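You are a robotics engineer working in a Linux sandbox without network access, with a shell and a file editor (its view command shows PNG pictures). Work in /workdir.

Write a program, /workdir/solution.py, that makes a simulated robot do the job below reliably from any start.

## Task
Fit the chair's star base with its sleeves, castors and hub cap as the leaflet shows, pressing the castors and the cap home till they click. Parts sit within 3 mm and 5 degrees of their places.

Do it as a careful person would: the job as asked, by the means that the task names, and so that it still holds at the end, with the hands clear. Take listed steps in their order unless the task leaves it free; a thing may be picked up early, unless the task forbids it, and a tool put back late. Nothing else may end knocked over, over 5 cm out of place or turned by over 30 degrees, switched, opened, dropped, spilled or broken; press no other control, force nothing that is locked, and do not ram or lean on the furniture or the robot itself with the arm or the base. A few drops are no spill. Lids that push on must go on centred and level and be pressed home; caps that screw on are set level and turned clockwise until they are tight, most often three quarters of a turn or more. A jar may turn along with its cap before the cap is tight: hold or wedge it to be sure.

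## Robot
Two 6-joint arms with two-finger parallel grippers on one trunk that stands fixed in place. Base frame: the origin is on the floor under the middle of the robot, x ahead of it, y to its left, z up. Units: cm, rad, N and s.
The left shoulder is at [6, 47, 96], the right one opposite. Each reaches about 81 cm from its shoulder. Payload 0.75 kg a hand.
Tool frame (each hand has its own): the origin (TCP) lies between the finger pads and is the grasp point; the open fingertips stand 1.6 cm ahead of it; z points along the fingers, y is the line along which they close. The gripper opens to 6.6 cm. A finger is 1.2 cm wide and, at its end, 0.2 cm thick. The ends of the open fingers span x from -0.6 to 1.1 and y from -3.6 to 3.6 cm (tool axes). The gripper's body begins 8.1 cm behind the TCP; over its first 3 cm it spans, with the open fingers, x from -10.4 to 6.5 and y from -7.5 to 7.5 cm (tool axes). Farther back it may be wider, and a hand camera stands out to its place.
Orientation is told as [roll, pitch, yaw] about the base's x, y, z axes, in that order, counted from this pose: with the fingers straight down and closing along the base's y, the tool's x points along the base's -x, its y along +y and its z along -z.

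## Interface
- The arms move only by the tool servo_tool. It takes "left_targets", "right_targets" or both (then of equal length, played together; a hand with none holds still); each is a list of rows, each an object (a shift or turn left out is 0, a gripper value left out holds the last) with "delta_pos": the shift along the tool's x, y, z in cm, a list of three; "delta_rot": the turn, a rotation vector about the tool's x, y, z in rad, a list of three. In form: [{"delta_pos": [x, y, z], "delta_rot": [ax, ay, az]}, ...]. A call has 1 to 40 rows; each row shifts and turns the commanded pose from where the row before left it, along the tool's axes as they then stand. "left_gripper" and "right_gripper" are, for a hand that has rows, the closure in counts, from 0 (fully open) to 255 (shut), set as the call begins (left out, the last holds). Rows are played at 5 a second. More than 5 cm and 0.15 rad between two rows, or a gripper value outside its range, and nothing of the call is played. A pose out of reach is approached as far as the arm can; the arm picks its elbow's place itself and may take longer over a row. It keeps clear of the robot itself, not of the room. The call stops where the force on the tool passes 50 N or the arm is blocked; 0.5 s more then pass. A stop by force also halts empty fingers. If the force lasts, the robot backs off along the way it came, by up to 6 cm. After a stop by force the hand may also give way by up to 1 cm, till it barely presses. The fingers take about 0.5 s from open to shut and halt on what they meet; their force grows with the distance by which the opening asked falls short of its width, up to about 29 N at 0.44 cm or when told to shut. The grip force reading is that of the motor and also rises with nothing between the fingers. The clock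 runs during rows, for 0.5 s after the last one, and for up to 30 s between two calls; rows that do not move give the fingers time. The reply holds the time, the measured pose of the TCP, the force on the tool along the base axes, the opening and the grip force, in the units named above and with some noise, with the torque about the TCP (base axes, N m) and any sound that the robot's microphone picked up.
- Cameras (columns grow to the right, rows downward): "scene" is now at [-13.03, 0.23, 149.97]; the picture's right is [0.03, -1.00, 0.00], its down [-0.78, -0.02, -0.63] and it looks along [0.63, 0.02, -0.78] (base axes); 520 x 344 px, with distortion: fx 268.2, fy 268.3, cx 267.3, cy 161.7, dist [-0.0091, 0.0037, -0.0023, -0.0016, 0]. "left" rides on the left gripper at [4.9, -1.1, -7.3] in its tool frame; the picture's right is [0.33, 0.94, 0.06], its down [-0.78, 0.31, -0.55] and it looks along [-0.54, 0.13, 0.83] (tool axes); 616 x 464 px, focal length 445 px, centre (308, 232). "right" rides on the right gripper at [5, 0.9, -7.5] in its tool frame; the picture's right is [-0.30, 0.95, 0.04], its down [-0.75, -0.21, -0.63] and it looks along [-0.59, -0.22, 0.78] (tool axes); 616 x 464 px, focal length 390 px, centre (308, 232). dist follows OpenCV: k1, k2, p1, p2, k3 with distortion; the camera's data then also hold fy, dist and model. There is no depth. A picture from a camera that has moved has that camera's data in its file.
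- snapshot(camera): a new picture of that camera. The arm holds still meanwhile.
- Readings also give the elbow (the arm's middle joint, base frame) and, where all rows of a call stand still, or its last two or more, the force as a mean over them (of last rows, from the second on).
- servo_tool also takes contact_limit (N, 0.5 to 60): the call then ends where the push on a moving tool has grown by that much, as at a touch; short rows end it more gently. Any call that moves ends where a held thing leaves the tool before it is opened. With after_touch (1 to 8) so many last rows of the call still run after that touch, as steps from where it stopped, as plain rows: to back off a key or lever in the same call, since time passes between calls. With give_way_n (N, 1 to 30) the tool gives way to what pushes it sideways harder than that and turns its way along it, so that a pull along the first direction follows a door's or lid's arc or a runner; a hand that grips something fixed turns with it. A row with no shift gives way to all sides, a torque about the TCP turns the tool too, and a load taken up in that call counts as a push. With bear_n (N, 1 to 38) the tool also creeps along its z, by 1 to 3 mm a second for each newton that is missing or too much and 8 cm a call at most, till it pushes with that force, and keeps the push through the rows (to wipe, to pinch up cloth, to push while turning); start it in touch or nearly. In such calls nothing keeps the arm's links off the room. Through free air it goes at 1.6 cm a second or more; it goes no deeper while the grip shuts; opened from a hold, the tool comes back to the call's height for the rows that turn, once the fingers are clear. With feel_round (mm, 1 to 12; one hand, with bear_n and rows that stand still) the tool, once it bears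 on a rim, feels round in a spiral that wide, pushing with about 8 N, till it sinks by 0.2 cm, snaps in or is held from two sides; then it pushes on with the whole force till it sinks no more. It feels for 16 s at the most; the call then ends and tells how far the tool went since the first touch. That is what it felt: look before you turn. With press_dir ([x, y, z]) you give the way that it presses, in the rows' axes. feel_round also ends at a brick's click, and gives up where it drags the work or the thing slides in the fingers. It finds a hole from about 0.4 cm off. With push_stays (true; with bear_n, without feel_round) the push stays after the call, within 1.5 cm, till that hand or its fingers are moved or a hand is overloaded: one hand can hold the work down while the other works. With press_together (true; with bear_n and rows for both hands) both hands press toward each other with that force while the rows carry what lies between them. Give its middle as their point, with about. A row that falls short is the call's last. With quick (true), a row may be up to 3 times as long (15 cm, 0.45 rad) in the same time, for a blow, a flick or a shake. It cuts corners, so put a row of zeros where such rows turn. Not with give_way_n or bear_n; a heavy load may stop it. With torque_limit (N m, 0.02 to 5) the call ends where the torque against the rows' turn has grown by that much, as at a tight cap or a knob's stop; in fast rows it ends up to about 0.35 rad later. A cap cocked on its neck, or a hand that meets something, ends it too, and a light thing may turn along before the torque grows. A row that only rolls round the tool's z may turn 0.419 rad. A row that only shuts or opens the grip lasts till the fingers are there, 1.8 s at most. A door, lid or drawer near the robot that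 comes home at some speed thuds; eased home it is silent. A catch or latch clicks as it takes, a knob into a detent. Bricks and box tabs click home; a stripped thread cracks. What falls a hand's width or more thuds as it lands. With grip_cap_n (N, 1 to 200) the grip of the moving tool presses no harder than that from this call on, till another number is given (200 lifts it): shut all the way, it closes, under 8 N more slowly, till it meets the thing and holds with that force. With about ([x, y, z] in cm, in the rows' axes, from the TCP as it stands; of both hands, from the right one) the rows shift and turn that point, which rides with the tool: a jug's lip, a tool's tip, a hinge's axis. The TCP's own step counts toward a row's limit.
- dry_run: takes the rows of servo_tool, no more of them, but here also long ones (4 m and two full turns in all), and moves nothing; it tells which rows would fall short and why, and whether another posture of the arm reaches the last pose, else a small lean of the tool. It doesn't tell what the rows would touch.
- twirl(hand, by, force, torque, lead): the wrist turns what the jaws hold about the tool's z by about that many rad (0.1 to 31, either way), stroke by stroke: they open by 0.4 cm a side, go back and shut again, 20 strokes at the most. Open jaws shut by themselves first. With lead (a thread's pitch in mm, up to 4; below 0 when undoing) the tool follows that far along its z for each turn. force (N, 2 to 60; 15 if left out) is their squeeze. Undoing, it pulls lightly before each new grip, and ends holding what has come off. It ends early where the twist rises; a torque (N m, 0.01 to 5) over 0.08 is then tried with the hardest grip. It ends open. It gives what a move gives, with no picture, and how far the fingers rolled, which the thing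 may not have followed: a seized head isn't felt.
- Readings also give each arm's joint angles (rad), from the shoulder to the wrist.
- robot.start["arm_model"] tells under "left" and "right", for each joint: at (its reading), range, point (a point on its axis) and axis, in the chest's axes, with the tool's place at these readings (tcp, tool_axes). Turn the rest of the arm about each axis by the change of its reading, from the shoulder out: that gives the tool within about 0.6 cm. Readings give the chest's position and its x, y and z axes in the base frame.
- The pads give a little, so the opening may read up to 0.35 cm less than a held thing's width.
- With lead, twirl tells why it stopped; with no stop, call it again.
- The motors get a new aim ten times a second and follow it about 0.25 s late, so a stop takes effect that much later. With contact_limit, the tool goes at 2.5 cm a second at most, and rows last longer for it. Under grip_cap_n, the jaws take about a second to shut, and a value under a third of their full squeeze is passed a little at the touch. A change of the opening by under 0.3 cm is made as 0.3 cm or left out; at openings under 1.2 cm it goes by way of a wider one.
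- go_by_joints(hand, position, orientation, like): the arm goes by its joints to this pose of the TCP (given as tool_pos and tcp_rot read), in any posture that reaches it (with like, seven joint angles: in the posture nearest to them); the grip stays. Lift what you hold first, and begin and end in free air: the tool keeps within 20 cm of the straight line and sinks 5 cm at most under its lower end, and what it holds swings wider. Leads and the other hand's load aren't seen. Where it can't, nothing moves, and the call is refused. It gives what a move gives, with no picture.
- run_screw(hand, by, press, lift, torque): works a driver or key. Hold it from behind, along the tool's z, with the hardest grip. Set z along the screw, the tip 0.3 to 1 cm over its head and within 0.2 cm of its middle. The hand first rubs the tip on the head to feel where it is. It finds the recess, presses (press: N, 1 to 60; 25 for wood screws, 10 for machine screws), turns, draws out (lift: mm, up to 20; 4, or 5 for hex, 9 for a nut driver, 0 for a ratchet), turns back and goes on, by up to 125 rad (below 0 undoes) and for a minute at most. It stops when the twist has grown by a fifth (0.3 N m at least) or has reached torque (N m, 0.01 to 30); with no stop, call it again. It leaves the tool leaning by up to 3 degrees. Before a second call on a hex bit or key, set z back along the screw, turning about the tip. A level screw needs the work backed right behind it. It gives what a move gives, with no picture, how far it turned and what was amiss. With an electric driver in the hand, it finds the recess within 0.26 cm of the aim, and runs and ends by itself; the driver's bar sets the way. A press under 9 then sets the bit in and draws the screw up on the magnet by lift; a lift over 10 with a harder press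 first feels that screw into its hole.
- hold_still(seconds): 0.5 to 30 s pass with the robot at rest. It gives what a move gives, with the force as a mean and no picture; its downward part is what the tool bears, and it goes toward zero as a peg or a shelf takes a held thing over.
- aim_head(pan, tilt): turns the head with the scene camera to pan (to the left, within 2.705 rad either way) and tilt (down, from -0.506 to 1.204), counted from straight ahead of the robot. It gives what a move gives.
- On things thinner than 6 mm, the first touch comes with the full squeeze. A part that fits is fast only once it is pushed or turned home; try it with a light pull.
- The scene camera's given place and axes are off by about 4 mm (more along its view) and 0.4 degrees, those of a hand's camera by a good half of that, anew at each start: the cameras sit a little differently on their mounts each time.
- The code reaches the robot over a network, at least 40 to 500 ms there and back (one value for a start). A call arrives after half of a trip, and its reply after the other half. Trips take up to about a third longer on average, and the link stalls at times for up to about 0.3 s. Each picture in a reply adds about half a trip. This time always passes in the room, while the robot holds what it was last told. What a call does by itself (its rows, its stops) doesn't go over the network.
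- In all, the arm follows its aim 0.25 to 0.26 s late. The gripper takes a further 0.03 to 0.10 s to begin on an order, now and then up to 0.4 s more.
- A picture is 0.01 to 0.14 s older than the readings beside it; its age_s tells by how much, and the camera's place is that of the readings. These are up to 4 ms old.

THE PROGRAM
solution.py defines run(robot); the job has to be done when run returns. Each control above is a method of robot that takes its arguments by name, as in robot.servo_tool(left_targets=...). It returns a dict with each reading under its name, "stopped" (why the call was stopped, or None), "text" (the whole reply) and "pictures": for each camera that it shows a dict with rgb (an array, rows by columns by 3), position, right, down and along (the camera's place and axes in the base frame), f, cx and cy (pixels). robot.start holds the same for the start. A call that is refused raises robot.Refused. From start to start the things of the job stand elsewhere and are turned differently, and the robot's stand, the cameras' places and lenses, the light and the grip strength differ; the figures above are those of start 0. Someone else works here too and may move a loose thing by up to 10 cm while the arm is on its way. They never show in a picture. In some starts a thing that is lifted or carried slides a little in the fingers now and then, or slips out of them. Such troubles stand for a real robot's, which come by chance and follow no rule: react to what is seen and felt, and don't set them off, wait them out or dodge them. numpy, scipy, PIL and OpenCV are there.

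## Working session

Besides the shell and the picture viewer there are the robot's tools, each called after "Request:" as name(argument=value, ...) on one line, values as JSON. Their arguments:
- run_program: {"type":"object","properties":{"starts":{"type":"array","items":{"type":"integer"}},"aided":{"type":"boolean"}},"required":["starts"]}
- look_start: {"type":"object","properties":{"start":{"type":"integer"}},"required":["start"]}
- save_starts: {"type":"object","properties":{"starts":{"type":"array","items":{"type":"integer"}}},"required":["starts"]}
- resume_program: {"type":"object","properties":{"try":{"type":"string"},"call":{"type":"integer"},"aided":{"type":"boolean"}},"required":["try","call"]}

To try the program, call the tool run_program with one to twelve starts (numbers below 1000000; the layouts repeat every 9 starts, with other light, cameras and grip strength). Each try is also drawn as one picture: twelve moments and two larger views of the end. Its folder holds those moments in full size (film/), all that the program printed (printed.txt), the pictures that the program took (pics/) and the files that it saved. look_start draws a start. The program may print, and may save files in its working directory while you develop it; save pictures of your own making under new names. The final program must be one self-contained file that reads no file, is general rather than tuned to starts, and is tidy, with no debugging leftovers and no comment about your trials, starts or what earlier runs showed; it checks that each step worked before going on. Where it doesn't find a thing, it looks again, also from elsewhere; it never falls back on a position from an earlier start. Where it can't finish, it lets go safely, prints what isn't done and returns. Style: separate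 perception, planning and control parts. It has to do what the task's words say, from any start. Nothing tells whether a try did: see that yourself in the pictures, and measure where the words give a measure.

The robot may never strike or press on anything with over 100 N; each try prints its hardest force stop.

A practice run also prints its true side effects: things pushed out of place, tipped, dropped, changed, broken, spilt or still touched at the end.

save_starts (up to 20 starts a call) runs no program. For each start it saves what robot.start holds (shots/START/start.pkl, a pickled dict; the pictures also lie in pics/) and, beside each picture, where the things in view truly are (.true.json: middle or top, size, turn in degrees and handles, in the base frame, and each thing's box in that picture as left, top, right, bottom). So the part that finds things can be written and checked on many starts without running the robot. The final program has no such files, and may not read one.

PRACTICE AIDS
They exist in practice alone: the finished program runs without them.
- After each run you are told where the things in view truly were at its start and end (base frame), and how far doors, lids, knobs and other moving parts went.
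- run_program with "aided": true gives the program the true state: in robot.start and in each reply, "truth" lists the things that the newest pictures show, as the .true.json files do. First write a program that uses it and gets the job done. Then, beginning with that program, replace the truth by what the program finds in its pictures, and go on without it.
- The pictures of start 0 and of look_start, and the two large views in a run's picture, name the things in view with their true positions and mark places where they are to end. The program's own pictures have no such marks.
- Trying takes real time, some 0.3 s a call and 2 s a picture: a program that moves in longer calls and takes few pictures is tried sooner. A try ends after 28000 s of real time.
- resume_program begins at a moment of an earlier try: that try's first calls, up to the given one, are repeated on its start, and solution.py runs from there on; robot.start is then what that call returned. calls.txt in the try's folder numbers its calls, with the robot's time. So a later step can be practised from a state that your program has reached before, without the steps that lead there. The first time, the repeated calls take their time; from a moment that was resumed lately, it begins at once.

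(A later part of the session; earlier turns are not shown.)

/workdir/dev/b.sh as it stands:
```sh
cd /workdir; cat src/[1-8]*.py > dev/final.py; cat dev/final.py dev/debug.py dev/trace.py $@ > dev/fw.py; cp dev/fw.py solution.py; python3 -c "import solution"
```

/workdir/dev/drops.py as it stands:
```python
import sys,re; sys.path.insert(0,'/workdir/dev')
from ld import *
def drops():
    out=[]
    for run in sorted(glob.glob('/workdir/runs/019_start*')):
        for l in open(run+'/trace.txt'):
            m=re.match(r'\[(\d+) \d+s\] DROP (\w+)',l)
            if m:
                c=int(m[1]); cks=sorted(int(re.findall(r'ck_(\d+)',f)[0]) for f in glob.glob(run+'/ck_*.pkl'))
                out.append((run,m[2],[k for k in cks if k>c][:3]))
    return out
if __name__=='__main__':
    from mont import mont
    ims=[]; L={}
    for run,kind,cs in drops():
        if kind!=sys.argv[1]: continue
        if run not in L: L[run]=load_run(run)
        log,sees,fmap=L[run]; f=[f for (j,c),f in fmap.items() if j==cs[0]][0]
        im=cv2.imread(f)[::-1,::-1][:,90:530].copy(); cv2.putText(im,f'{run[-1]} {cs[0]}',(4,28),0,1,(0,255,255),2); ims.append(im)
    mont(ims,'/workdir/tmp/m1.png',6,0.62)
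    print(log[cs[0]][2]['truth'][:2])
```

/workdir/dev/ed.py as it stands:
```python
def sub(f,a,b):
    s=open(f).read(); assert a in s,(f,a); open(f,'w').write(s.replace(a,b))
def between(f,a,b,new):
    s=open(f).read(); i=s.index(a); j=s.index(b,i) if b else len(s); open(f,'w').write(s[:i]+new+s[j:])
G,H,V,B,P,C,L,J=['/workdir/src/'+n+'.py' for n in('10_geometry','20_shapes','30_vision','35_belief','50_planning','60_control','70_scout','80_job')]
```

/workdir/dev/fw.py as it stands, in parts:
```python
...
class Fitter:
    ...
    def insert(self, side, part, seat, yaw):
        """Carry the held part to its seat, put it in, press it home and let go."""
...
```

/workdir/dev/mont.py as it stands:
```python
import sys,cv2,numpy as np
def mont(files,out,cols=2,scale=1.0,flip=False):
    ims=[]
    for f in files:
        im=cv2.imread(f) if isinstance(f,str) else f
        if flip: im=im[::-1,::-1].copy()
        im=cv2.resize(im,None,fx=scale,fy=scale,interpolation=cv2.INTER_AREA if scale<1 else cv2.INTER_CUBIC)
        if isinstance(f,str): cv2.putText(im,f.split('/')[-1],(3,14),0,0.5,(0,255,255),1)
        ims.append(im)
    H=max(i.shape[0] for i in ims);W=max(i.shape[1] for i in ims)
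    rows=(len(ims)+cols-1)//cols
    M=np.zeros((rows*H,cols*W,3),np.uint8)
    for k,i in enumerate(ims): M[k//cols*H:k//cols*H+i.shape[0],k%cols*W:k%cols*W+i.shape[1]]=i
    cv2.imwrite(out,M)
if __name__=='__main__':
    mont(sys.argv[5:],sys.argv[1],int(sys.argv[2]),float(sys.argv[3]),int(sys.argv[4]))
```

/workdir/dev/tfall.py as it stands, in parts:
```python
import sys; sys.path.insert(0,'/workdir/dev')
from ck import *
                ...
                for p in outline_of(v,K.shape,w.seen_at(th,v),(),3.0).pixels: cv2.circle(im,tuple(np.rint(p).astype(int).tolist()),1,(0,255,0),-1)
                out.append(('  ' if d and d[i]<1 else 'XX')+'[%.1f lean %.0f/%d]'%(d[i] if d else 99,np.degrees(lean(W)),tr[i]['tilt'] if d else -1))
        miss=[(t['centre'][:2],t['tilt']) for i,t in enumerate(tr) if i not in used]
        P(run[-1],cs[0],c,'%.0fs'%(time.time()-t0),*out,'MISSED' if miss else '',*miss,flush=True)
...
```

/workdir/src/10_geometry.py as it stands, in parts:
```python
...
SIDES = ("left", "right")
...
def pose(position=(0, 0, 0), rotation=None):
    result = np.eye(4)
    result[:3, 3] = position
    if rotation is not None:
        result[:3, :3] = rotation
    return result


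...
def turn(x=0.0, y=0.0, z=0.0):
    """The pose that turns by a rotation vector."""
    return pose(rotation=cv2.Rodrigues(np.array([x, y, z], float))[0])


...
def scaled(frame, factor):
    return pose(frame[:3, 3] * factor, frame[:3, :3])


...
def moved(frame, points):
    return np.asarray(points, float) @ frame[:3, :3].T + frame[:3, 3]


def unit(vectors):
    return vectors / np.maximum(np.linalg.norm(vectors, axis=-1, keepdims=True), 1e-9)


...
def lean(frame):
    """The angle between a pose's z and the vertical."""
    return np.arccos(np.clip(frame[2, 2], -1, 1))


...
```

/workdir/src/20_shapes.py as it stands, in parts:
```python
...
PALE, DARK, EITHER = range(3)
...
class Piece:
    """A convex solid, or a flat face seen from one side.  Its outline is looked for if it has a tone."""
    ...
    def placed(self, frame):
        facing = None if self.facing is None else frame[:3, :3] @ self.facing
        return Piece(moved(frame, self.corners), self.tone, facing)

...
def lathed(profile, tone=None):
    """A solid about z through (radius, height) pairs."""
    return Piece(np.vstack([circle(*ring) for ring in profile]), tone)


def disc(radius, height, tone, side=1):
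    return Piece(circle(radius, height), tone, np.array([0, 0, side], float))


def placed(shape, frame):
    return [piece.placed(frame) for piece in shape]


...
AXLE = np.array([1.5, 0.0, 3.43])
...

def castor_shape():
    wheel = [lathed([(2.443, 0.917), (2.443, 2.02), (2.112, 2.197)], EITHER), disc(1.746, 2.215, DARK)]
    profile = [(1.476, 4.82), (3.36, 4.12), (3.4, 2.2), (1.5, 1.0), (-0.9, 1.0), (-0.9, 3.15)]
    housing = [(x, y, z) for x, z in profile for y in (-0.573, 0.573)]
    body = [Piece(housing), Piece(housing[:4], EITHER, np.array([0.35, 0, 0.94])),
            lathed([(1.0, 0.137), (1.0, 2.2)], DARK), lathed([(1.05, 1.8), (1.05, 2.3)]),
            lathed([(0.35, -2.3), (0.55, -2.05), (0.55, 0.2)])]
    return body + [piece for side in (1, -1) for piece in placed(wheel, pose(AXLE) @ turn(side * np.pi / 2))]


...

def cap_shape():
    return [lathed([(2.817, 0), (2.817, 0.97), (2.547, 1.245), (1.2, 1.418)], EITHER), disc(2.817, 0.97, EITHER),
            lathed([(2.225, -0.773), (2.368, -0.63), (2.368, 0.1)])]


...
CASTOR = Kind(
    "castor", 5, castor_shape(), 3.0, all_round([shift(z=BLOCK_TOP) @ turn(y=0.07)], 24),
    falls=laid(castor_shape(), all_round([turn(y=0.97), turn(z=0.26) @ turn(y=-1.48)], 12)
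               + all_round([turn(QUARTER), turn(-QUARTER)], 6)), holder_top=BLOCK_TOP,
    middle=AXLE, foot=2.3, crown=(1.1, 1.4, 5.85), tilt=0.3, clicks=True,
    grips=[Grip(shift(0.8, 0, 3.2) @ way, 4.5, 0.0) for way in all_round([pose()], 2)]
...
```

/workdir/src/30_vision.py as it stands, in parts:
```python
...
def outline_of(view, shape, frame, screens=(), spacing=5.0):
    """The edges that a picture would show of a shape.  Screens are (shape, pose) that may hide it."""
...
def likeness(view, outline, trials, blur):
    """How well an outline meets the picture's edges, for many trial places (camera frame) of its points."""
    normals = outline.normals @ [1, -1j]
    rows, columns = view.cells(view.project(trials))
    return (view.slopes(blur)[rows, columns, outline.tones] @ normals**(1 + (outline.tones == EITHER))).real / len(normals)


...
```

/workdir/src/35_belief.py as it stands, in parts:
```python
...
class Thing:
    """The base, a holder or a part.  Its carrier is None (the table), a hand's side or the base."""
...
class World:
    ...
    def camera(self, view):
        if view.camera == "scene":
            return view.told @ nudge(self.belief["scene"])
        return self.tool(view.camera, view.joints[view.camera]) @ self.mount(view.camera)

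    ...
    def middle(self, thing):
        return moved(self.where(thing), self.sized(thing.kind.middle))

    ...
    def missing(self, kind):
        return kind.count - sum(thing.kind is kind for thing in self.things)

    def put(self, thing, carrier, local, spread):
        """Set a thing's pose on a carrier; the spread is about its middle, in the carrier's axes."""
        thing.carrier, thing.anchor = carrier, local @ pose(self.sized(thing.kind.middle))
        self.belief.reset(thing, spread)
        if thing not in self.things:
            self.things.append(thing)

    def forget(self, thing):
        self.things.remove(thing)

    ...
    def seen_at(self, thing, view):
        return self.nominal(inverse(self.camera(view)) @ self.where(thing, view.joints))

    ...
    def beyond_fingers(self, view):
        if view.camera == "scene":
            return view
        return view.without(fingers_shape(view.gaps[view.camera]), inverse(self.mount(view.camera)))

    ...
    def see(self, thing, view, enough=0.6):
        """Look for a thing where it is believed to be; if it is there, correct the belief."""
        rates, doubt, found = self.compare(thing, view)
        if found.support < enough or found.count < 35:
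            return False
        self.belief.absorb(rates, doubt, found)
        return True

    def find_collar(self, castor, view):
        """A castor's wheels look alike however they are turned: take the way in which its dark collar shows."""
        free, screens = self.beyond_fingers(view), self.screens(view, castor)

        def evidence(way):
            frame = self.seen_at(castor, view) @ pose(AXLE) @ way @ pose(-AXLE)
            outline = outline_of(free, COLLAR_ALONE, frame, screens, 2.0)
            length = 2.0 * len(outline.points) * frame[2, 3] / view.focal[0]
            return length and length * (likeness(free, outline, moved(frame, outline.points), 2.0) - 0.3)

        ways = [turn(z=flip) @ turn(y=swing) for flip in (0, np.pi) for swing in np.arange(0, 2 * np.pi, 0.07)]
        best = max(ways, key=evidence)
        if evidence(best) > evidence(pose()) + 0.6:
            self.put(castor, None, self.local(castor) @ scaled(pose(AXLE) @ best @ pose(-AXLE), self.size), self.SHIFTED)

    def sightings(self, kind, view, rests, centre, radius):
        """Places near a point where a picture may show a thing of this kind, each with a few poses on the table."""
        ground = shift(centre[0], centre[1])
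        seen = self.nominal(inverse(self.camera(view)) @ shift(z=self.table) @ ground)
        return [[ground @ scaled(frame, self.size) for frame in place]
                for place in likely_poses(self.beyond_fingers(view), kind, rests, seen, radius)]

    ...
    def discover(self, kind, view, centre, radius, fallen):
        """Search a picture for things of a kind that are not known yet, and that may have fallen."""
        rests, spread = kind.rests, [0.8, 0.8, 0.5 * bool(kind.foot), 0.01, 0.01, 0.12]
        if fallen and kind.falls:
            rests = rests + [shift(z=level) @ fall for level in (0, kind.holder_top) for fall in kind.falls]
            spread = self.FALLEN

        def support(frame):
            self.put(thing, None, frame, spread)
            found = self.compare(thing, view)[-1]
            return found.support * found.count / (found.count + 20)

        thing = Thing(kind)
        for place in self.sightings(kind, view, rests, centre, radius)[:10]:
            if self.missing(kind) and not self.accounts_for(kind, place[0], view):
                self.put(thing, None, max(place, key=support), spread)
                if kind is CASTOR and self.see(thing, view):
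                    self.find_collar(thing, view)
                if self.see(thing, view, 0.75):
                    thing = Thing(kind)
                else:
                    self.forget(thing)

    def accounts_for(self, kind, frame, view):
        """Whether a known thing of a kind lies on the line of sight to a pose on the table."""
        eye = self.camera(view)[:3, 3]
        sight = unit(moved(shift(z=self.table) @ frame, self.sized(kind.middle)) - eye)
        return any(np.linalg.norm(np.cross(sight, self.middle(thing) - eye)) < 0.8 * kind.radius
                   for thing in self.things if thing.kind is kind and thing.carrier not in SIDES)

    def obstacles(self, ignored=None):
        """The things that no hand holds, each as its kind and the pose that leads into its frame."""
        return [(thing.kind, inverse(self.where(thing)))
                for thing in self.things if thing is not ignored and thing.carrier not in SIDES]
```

```bash
cd /workdir; export OMP_NUM_THREADS=1 OPENBLAS_NUM_THREADS=1; python3 dev/tfall.py castor 0 > tmp/o0 2>&1 & python3 dev/tfall.py castor 1 > tmp/o1 2>&1; wait; cat tmp/o0 tmp/o1 | sort
```

```text
1 114 114 16s   [0.4 lean 51/37]   [0.6 lean 6/4] MISSED ([61.7, -46.0], 171)
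1 114 116 15s XX[1.1 lean 148/171]   [0.3 lean 39/37] MISSED ([35.0, -36.2], 4)
1 131 131 17s   [0.5 lean 6/4] XX[2.0 lean 20/93] XX[3.4 lean 16/171] MISSED ([35.0, -36.2], 4) ([31.3, -46.1], 37)
1 131 133 16s   [0.3 lean 5/4] XX[1.6 lean 33/93] MISSED ([35.0, -36.2], 4) ([31.3, -46.1], 37) ([61.7, -46.0], 171)
1 95 95 13s   [0.3 lean 42/37] 
1 95 97 13s   [0.4 lean 36/37] 
2 114 114 13s XX[2.4 lean 177/93]   [0.6 lean 3/37]   [0.6 lean 6/4] 
2 114 116 14s XX[4.0 lean 70/93] MISSED ([41.6, -32.7], 4) ([38.8, -42.6], 37) ([77.5, -40.7], 93)
2 131 131 16s   [0.6 lean 5/4] XX[2.8 lean 125/93] XX[2.7 lean 128/93] MISSED ([41.6, -32.7], 4) ([38.8, -42.6], 37)
2 131 133 13s   [0.3 lean 5/4] XX[1.4 lean 82/93] MISSED ([41.6, -32.7], 4) ([38.8, -42.6], 37) ([82.8, -30.7], 93)
2 97 97 11s   [0.6 lean 39/37] 
2 97 99 11s XX[1.8 lean 29/37] 
3 112 112 15s XX[3.0 lean 82/7] XX[1.5 lean 48/46] MISSED ([19.5, -44.9], 81)
3 112 114 15s MISSED ([37.1, -37.9], 7) ([19.5, -44.9], 81) ([40.5, -47.9], 46)
3 129 129 16s XX[1.3 lean 7/5] XX[1.6 lean 90/90] MISSED ([37.1, -37.9], 7) ([19.5, -44.9], 81) ([40.5, -47.9], 46)
3 129 131 13s XX[1.4 lean 7/5] MISSED ([37.1, -37.9], 7) ([19.5, -44.9], 81) ([40.5, -47.9], 46) ([72.3, -40.6], 90)
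3 95 95 13s MISSED ([19.4, -44.9], 81)
3 95 97 11s XX[3.7 lean 81/6] MISSED ([19.4, -44.9], 81)
4 114 114 13s XX[1.7 lean 89/153]   [0.9 lean 172/93]   [0.9 lean 5/4] 
4 114 116 16s XX[2.3 lean 53/93] MISSED ([32.3, -39.9], 4) ([35.7, -49.6], 153)
4 131 131 16s   [0.6 lean 6/4] XX[2.6 lean 64/93] XX[3.2 lean 1/153] XX[2.1 lean 128/93] MISSED ([32.3, -39.9], 4)
4 131 133 15s   [0.4 lean 5/4] MISSED ([32.3, -39.9], 4) ([35.7, -49.6], 153) ([63.7, -53.5], 93) ([74.4, -46.2], 93)
4 97 97 12s XX[1.2 lean 178/153] 
4 97 99 11s XX[3.9 lean 78/153] MISSED ([35.7, -49.6], 153)
5 104 104 16s   [0.7 lean 90/90]   [0.5 lean 5/4] XX[1.1 lean 38/93] 
5 104 106 15s   [1.0 lean 91/90] XX[1.7 lean 170/93] MISSED ([34.4, -38.9], 4)
5 121 121 18s   [0.8 lean 5/4]   [0.8 lean 91/90] XX[1.4 lean 23/93] MISSED ([34.4, -38.9], 4) ([37.1, -59.5], 90)
5 121 123 16s   [0.6 lean 5/4] XX[2.3 lean 90/90] MISSED ([34.4, -38.9], 4) ([37.1, -59.5], 90) ([64.0, -47.9], 93)
5 87 87 15s MISSED ([37.1, -59.5], 90)
5 87 89 14s XX[1.9 lean 90/90] 
6 112 112 12s XX[1.0 lean 52/51]   [0.9 lean 6/4] XX[3.5 lean 85/93] MISSED ([48.0, -42.3], 93)
6 112 114 13s XX[1.2 lean 53/51] XX[1.9 lean 55/93] MISSED ([43.7, -39.7], 4)
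6 131 131 15s XX[2.7 lean 28/93] XX[1.1 lean 6/5] XX[1.3 lean 53/51]   [0.6 lean 129/93] MISSED ([43.7, -39.7], 4)
6 131 133 14s XX[4.0 lean 31/93] XX[1.2 lean 51/51] XX[1.9 lean 90/93] XX[3.1 lean 142/5] MISSED ([43.7, -39.7], 4) ([82.9, -34.5], 93)
6 95 95 10s XX[2.2 lean 171/93] 
6 95 97 11s MISSED ([48.0, -42.3], 93)
7 114 114 12s   [1.0 lean 47/46]   [0.6 lean 5/4]   [0.9 lean 53/51] 
7 114 116 13s   [0.7 lean 48/46]   [0.8 lean 53/51] MISSED ([45.1, -29.0], 4)
7 131 131 16s   [0.8 lean 6/4]   [0.9 lean 90/90] XX[1.1 lean 52/51] MISSED ([45.1, -29.0], 4) ([46.4, -38.5], 46)
7 131 133 15s   [0.7 lean 5/4] XX[1.2 lean 90/90] MISSED ([45.1, -29.0], 4) ([46.4, -38.5], 46) ([76.6, -34.6], 51)
7 97 97 11s XX[1.5 lean 46/46] 
7 97 99 11s XX[1.2 lean 46/46] 
8 114 114 14s   [0.6 lean 90/90]   [0.1 lean 6/6] MISSED ([24.9, -37.4], 90)
8 114 116 16s   [0.4 lean 86/90]   [0.3 lean 7/6] XX[4.0 lean 86/6] MISSED ([24.9, -37.4], 90)
8 131 131 15s   [0.1 lean 7/6] XX[1.7 lean 175/93] MISSED ([35.5, -28.1], 6) ([24.9, -37.4], 90) ([34.8, -40.6], 90)
8 131 133 16s   [0.2 lean 6/6] MISSED ([35.5, -28.1], 6) ([24.9, -37.4], 90) ([34.8, -40.6], 90) ([77.8, -21.7], 93)
8 97 97 11s   [0.2 lean 46/37] 
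8 97 99 12s   [0.2 lean 47/37] 
```

View /workdir/tmp/m1.png

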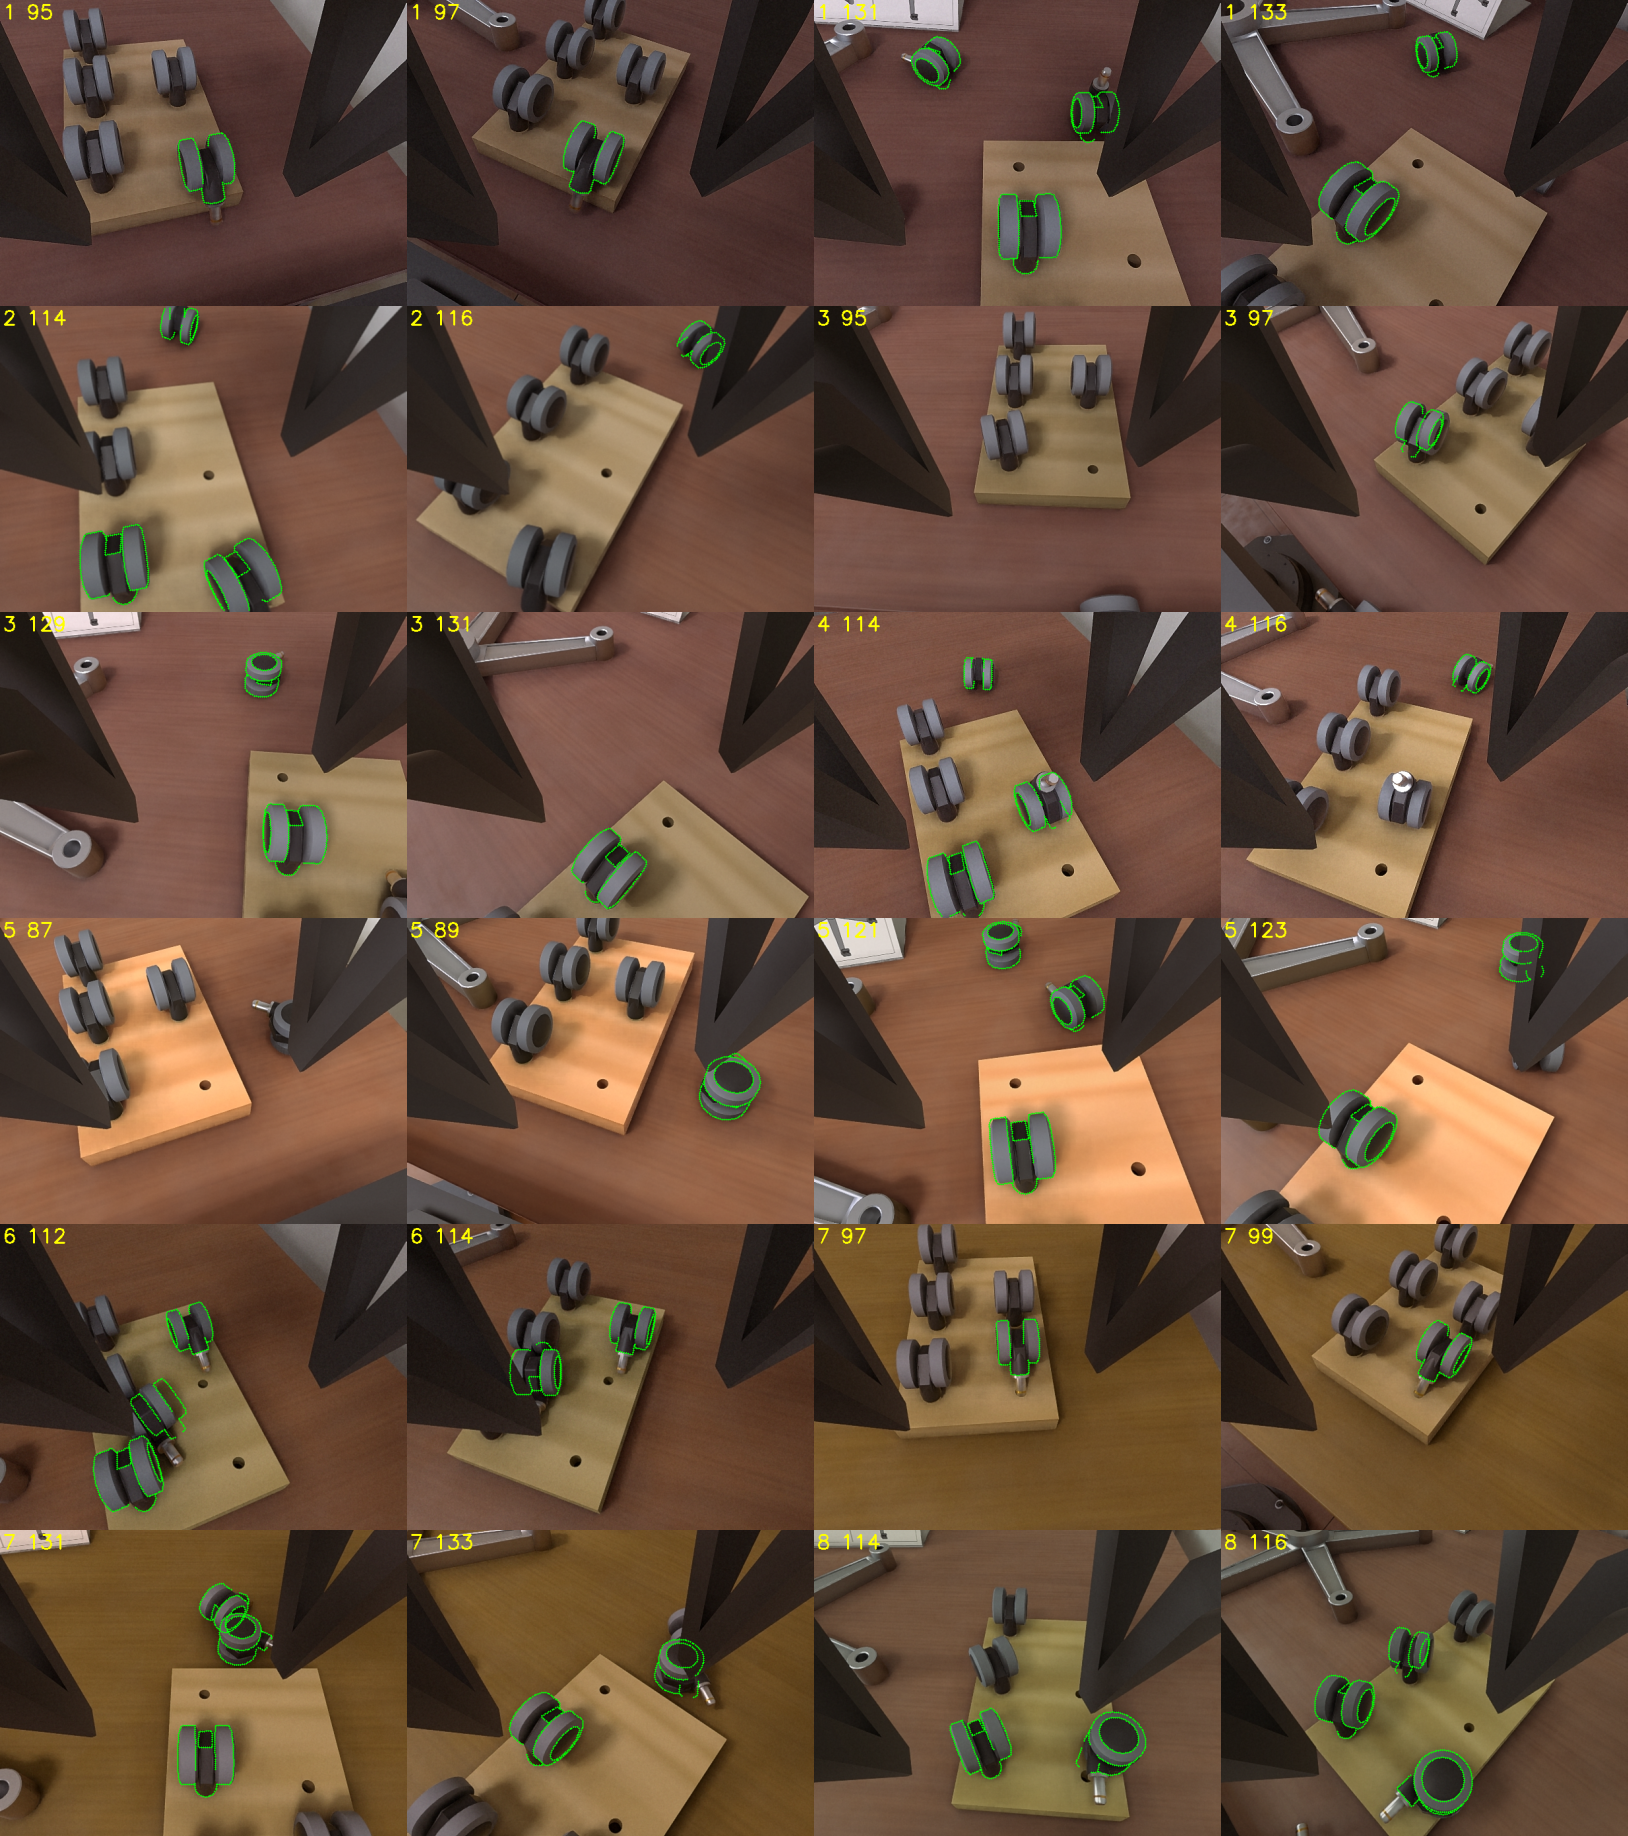

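```bash
cd /workdir && cat > tmp/e.py <<'E'
import sys; sys.path.insert(0,'/workdir/dev')
from ed import *
between(H,'def castor_shape','def cap_shape','''def castor_shape(wheel_tones=(EITHER, DARK), stem_tone=None):
    rim, face = wheel_tones
    wheel = [lathed([(2.443, 0.917), (2.443, 2.02), (2.112, 2.197)], rim), disc(1.746, 2.215, face)]
    profile = [(1.476, 4.82), (3.36, 4.12), (3.4, 2.2), (1.5, 1.0), (-0.9, 1.0), (-0.9, 3.15)]
    housing = [(x, y, z) for x, z in profile for y in (-0.573, 0.573)]
    body = [Piece(housing), Piece(housing[:4], rim, np.array([0.35, 0, 0.94])),
            lathed([(1.0, 0.137), (1.0, 2.2)], DARK), lathed([(1.05, 1.8), (1.05, 2.3)]),
            lathed([(0.35, -2.3), (0.55, -2.05), (0.55, 0.2)], stem_tone)]
    return body + [piece for side in (1, -1) for piece in placed(wheel, pose(AXLE) @ turn(side * np.pi / 2))]


# The castor with only its collar, or its collar and stem, looked for.
COLLAR, COLLAR_AND_STEM = castor_shape((None, None)), castor_shape((None, None), PALE)


''')
sub(H,"turn(y=0.97), turn(z=0.26) @ turn(y=-1.48)","turn(y=0.95), turn(z=0.26) @ turn(y=-1.62)")
between(B,'    def find_collar','    def sightings','''    def find_collar(self, castor, view):
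        """A castor's wheels look alike however they are turned: take the way in which its collar and stem show."""
        free, screens = self.beyond_fingers(view), self.screens(view, castor)
        local, seen = self.local(castor), self.seen_at(castor, view)

        def evidence(way):
            frame, stem = seen @ way, moved(local @ way, [0, 0, -CASTOR.foot])
            outline = outline_of(free, COLLAR if lean(local @ way) < 0.3 else COLLAR_AND_STEM, frame, screens, 2.0)
            length = 2.0 * len(outline.points) * frame[2, 3] / view.focal[0]
            shown = length and length * (likeness(free, outline, moved(frame, outline.points), 2.0) - 0.25)
            return shown - 5 * max(-0.5 - stem[2], 0) - 0.15 * max(stem[2] + 1 - moved(local, AXLE)[2], 0)

        best = max((pose(AXLE) @ turn(z=flip) @ turn(y=swing) @ pose(-AXLE)
                    for flip in (0, np.pi) for swing in np.arange(0, 2 * np.pi, 0.05)), key=evidence)
        if evidence(best) > evidence(pose()) + 0.6:
            self.put(castor, None, local @ scaled(best, self.size), self.SHIFTED)

''')
between(B,'        thing = Thing(kind)\n        for place','    def obstacles','''        for place in self.sightings(kind, view, rests, centre, radius)[:10]:
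            if not self.missing(kind):
                break
            thing = Thing(kind)
            self.put(thing, None, place[0], spread)
            if not self.is_double(thing, view):
                self.put(thing, None, max(place, key=support), spread)
                if kind is CASTOR and self.see(thing, view):
                    self.find_collar(thing, view)
                if self.see(thing, view, 0.75) and not self.is_double(thing, view):
                    continue
            self.forget(thing)

    def is_double(self, thing, view):
        """Whether another thing of its kind is known on the line of sight to a thing."""
        eye = self.camera(view)[:3, 3]
        sight = unit(self.middle(thing) - eye)
        return any(np.linalg.norm(np.cross(sight, self.middle(other) - eye)) < 0.8 * thing.kind.radius
                   for other in self.things
                   if other is not thing and other.kind is thing.kind and other.carrier not in SIDES)

''')
E
python3 tmp/e.py && bash dev/b.sh; export OMP_NUM_THREADS=1 OPENBLAS_NUM_THREADS=1; sed -i "s/if i not in used\]/if i not in used and apart(t['centre'],a[2])<18 and t['tilt']>10]/; s/d\[i\]<1 else/d[i]<1.6 and abs(np.degrees(lean(W))-tr[i]['tilt'])<15 else/" dev/tfall.py; python3 dev/tfall.py castor 0 > tmp/o0 2>&1 & python3 dev/tfall.py castor 1 > tmp/o1 2>&1; wait; cat tmp/o0 tmp/o1 | sort
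```

```text
1 114 114 17s   [0.4 lean 49/37]   [0.6 lean 6/4] MISSED ([61.7, -46.0], 171)
1 114 116 16s XX[0.9 lean 154/171]   [0.3 lean 41/37] 
1 131 131 19s   [0.5 lean 6/4]   [0.3 lean 91/93] XX[2.5 lean 85/171] 
1 131 133 17s   [0.3 lean 5/4]   [0.4 lean 91/93] MISSED ([61.7, -46.0], 171)
1 95 95 13s   [0.6 lean 30/37] 
1 95 97 13s MISSED ([31.3, -46.1], 37)
2 114 114 14s   [0.2 lean 95/93] XX[0.7 lean 3/37]   [0.6 lean 6/4] 
2 114 116 14s XX[1.1 lean 50/93] MISSED ([38.8, -42.6], 37)
2 131 131 18s   [0.6 lean 5/4] XX[2.0 lean 60/93] 
2 131 133 14s   [0.3 lean 5/4] XX[3.9 lean 80/93] 
2 97 97 13s   [0.5 lean 36/37] 
2 97 99 12s XX[1.8 lean 31/37] 
3 112 112 15s   [1.0 lean 6/7]   [1.5 lean 48/46] 
3 112 114 13s MISSED ([40.5, -47.9], 46)
3 129 129 14s   [1.3 lean 6/5]   [1.3 lean 90/90] 
3 129 131 12s   [1.4 lean 7/5] 
3 95 95 12s 
3 95 97 13s 
4 114 114 16s XX[3.4 lean 35/153]   [0.9 lean 4/4] 
4 114 116 15s XX[1.4 lean 61/93] XX[3.3 lean 14/153] 
4 131 131 17s   [0.5 lean 6/4]   [0.5 lean 90/93] XX[3.4 lean 23/153] XX[1.2 lean 59/93] 
4 131 133 15s   [0.4 lean 5/4] MISSED ([35.7, -49.6], 153) ([63.7, -53.5], 93)
4 97 97 10s XX[2.6 lean 100/4] MISSED ([35.7, -49.6], 153)
4 97 99 11s XX[3.0 lean 172/4] MISSED ([35.7, -49.6], 153)
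5 104 104 16s   [0.8 lean 90/90]   [0.5 lean 5/4] XX[0.7 lean 58/93] 
5 104 106 17s   [0.9 lean 91/90] XX[1.2 lean 54/93] 
5 121 121 18s   [0.8 lean 5/4]   [0.8 lean 91/90]   [0.8 lean 90/93] 
5 121 123 18s   [0.6 lean 5/4] XX[2.3 lean 90/90] MISSED ([64.0, -47.9], 93)
5 87 87 16s MISSED ([37.1, -59.5], 90)
5 87 89 15s   [1.1 lean 90/90] 
6 112 112 16s   [1.1 lean 53/51] MISSED ([48.0, -42.3], 93)
6 112 114 14s   [1.2 lean 53/51] MISSED ([48.0, -42.3], 93)
6 131 131 18s   [1.1 lean 90/93]   [1.0 lean 6/5]   [1.1 lean 53/51] XX[2.5 lean 102/93] 
6 131 133 18s   [1.1 lean 89/93]   [1.1 lean 40/51] MISSED ([48.0, -42.3], 93)
6 95 95 14s MISSED ([48.0, -42.3], 93)
6 95 97 14s MISSED ([48.0, -42.3], 93)
7 114 114 14s   [1.2 lean 37/46]   [0.6 lean 5/4]   [0.9 lean 53/51] 
7 114 116 15s   [0.9 lean 53/51] XX[1.5 lean 15/46] 
7 131 131 16s   [0.9 lean 6/4]   [0.9 lean 90/90]   [1.1 lean 52/51] 
7 131 133 15s   [0.7 lean 5/4]   [0.9 lean 90/90] MISSED ([76.6, -34.6], 51)
7 97 97 11s   [1.5 lean 46/46] 
7 97 99 12s   [1.2 lean 46/46] 
8 114 114 14s   [0.2 lean 90/90]   [0.1 lean 6/6] 
8 114 116 15s   [0.4 lean 86/90]   [0.3 lean 7/6] 
8 131 131 13s   [0.1 lean 7/6] XX[1.6 lean 62/93] 
8 131 133 15s   [0.2 lean 6/6] 
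8 97 97 12s   [0.4 lean 26/37] 
8 97 99 11s   [0.2 lean 36/37] 
```

```bash
cd /workdir && sed -i 's/castor_shape((None, None), PALE)/castor_shape((None, None), EITHER)/' src/20_shapes.py && bash dev/b.sh; export OMP_NUM_THREADS=1 OPENBLAS_NUM_THREADS=1; cat tmp/o0 tmp/o1 | sort | sed 's/ [0-9]*s / /' > tmp/oA; python3 dev/tfall.py castor 0 > tmp/o0 2>&1 & python3 dev/tfall.py castor 1 > tmp/o1 2>&1; wait; cat tmp/o0 tmp/o1 | sort | sed 's/ [0-9]*s / /' > tmp/oB; diff tmp/oA tmp/oB | grep '^>'; grep -o XX tmp/oA | wc -l; grep -o XX tmp/oB | wc -l
```

```text
> 1 114 114   [0.4 lean 49/37]   [0.6 lean 6/4] XX[4.1 lean 71/171] MISSED ([61.7, -46.0], 171)
> 1 114 116   [0.9 lean 157/171]   [0.3 lean 41/37] 
> 1 95 95   [0.3 lean 41/37] 
> 2 114 114   [0.2 lean 95/93] XX[1.3 lean 21/37]   [0.6 lean 6/4] 
> 2 131 131   [0.6 lean 5/4] XX[1.2 lean 161/93] XX[2.9 lean 95/93] 
> 2 97 97   [0.6 lean 38/37] 
> 2 97 99 XX[1.7 lean 35/37] 
> 4 114 114 XX[3.4 lean 35/153]   [0.9 lean 4/4] XX[2.0 lean 86/93] 
> 4 114 116 XX[1.5 lean 57/93] MISSED ([35.7, -49.6], 153)
> 4 131 131   [0.5 lean 6/4] XX[0.6 lean 75/93] XX[3.3 lean 25/153] XX[1.9 lean 163/93] 
> 4 97 97 XX[2.7 lean 105/4] MISSED ([35.7, -49.6], 153)
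> 4 97 99 XX[3.3 lean 103/153] 
> 6 131 131   [1.2 lean 93/93] XX[3.1 lean 170/5]   [1.2 lean 53/51] XX[3.0 lean 52/93] 
> 6 131 133   [1.1 lean 89/93]   [1.2 lean 51/51] XX[2.7 lean 66/5] MISSED ([48.0, -42.3], 93)
> 6 95 95   [1.6 lean 90/93] 
> 7 114 114   [0.9 lean 48/46]   [0.6 lean 5/4]   [0.9 lean 53/51] 
> 7 114 116   [0.9 lean 55/51]   [0.7 lean 48/46] 
> 8 97 97   [0.3 lean 45/37] 
> 8 97 99   [0.1 lean 44/37] 
20
23
```

Request:
run_program(starts=[118,122,105], aided=true)

```text
start 118: the program ran to its end; ended at 959 s after 460 calls; force stops 0; side effects: none; picture: runs/021_start118/film.png
truly, at the start (base frame, cm): star base middle [53.3, 0.7, 76.1], turned -89.0 degrees; castor sleeve middle [30.2, 37.1, 76.3], turned -73.0 degrees; castor sleeve middle [38.7, 36.6, 76.3], turned -106.0 degrees; castor sleeve middle [42.5, 36.1, 76.3], turned -102.0 degrees; castor sleeve middle [46.5, 36.5, 76.3], turned -82.0 degrees; castor sleeve middle [53.0, 35.9, 76.3], turned -72.0 degrees; twin castor middle [35.0, -36.2, 78.2], turned 0.0 degrees; twin castor middle [35.1, -45.9, 78.2], turned 0.0 degrees; twin castor middle [45.0, -36.1, 78.2], turned 0.0 degrees; twin castor middle [45.1, -45.8, 78.2], turned 0.0 degrees; twin castor middle [55.1, -36.1, 78.2], turned 0.0 degrees; hub cap middle [38.4, 51.4, 74.6], turned 106.0 degrees
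truly, at the end (base frame, cm): star base middle [49.5, 1.1, 76.1], turned -91.0 degrees; castor sleeve middle [71.5, -13.8, 77.1], turned 109.0 degrees; twin castor middle [70.5, 15.2, 80.6], turned 178.0 degrees; twin castor middle [44.1, 23.2, 80.6], turned -114.0 degrees; twin castor middle [45.1, -21.3, 80.6], turned 34.0 degrees; twin castor middle [71.1, -12.3, 80.6], turned 107.0 degrees; twin castor middle [27.9, 3.0, 80.6], turned 67.0 degrees; hub cap middle [51.9, 1.1, 79.1], turned -75.0 degrees
[350] castor of leg 2: the part is not where it was; trying again
[359] castor of leg 2: the part is not where it was; trying again
[460] All parts are fitted.

start 122: the program ran to its end; ended at 956 s after 445 calls; force stops 0; side effects: none; picture: runs/021_start122/film.png
truly, at the start (base frame, cm): star base middle [49.3, -4.1, 76.2], turned -96.0 degrees; castor sleeve middle [33.0, 33.6, 76.4], turned -101.0 degrees; castor sleeve middle [40.2, 33.1, 76.4], turned -85.0 degrees; castor sleeve middle [45.8, 37.0, 76.4], turned -86.0 degrees; castor sleeve middle [52.8, 34.6, 76.4], turned -74.0 degrees; castor sleeve middle [58.1, 33.3, 76.4], turned -81.0 degrees; twin castor middle [34.4, -38.9, 78.3], turned -2.0 degrees; twin castor middle [34.0, -48.4, 78.3], turned -2.0 degrees; twin castor middle [44.3, -39.3, 78.3], turned -2.0 degrees; twin castor middle [43.9, -48.9, 78.3], turned -2.0 degrees; twin castor middle [54.2, -39.8, 78.3], turned -2.0 degrees; hub cap middle [58.1, 47.2, 74.8], turned 110.0 degrees
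truly, at the end (base frame, cm): star base middle [45.1, -0.6, 76.2], turned -91.0 degrees; castor sleeve middle [39.7, -23.6, 77.2], turned 36.0 degrees; castor sleeve middle [66.9, -15.1, 77.2], turned 107.0 degrees; twin castor middle [65.7, 13.5, 80.7], turned 179.0 degrees; twin castor middle [39.5, 21.2, 80.7], turned -114.0 degrees; twin castor middle [40.9, -22.8, 80.7], turned 35.0 degrees; twin castor middle [66.5, -13.7, 80.7], turned 106.0 degrees; twin castor middle [24.4, 0.4, 80.7], turned 29.0 degrees; hub cap middle [47.4, -0.6, 79.2], turned 61.0 degrees
[262] castor of leg 4: the part is not where it was; trying again
[356] castor of leg 2: the part is not where it was; trying again
[445] All parts are fitted.

start 105: the program ran to its end; ended at 936 s after 371 calls; force stops 0; side effects: none; picture: runs/021_start105/film.png
truly, at the start (base frame, cm): star base middle [53.4, -1.7, 76.2], turned -89.0 degrees; castor sleeve middle [35.0, 32.2, 76.4], turned -104.0 degrees; castor sleeve middle [41.5, 34.2, 76.4], turned -83.0 degrees; castor sleeve middle [45.7, 36.5, 76.4], turned -70.0 degrees; castor sleeve middle [51.9, 36.3, 76.4], turned -82.0 degrees; castor sleeve middle [57.0, 37.1, 76.4], turned -75.0 degrees; twin castor middle [43.7, -39.7, 78.4], turned 5.0 degrees; twin castor middle [44.6, -49.4, 78.4], turned 5.0 degrees; twin castor middle [53.8, -38.9, 78.4], turned 5.0 degrees; twin castor middle [54.6, -48.5, 78.4], turned 5.0 degrees; twin castor middle [63.8, -38.0, 78.4], turned 5.0 degrees; hub cap middle [53.5, 45.3, 74.7], turned 55.0 degrees
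truly, at the end (base frame, cm): star base middle [50.0, 0.9, 76.2], turned -92.0 degrees; castor sleeve middle [27.6, 1.6, 77.2], turned -37.0 degrees; castor sleeve middle [44.1, -22.5, 77.2], turned 50.0 degrees; twin castor middle [44.6, 23.2, 80.8], turned -115.0 degrees; twin castor middle [71.2, 14.9, 80.8], turned 178.0 degrees; twin castor middle [71.6, -12.8, 80.8], turned 106.0 degrees; twin castor middle [71.4, -42.5, 75.9], turned -54.0 degrees; twin castor middle [74.2, -35.9, 76.1], turned 128.0 degrees; hub cap middle [53.5, 45.3, 74.7], turned 55.0 degrees
[349] castor of leg 2: the part slipped out of the fingers; trying again
[354] castor of leg 2: the part is not where it was; trying again
[366] castor of leg 2: the part slipped out of the fingers; trying again
[366] Stopped: the right hand cannot get at a castor.
[371] Not done: castor of leg 1, castor of leg 2, hub cap
```

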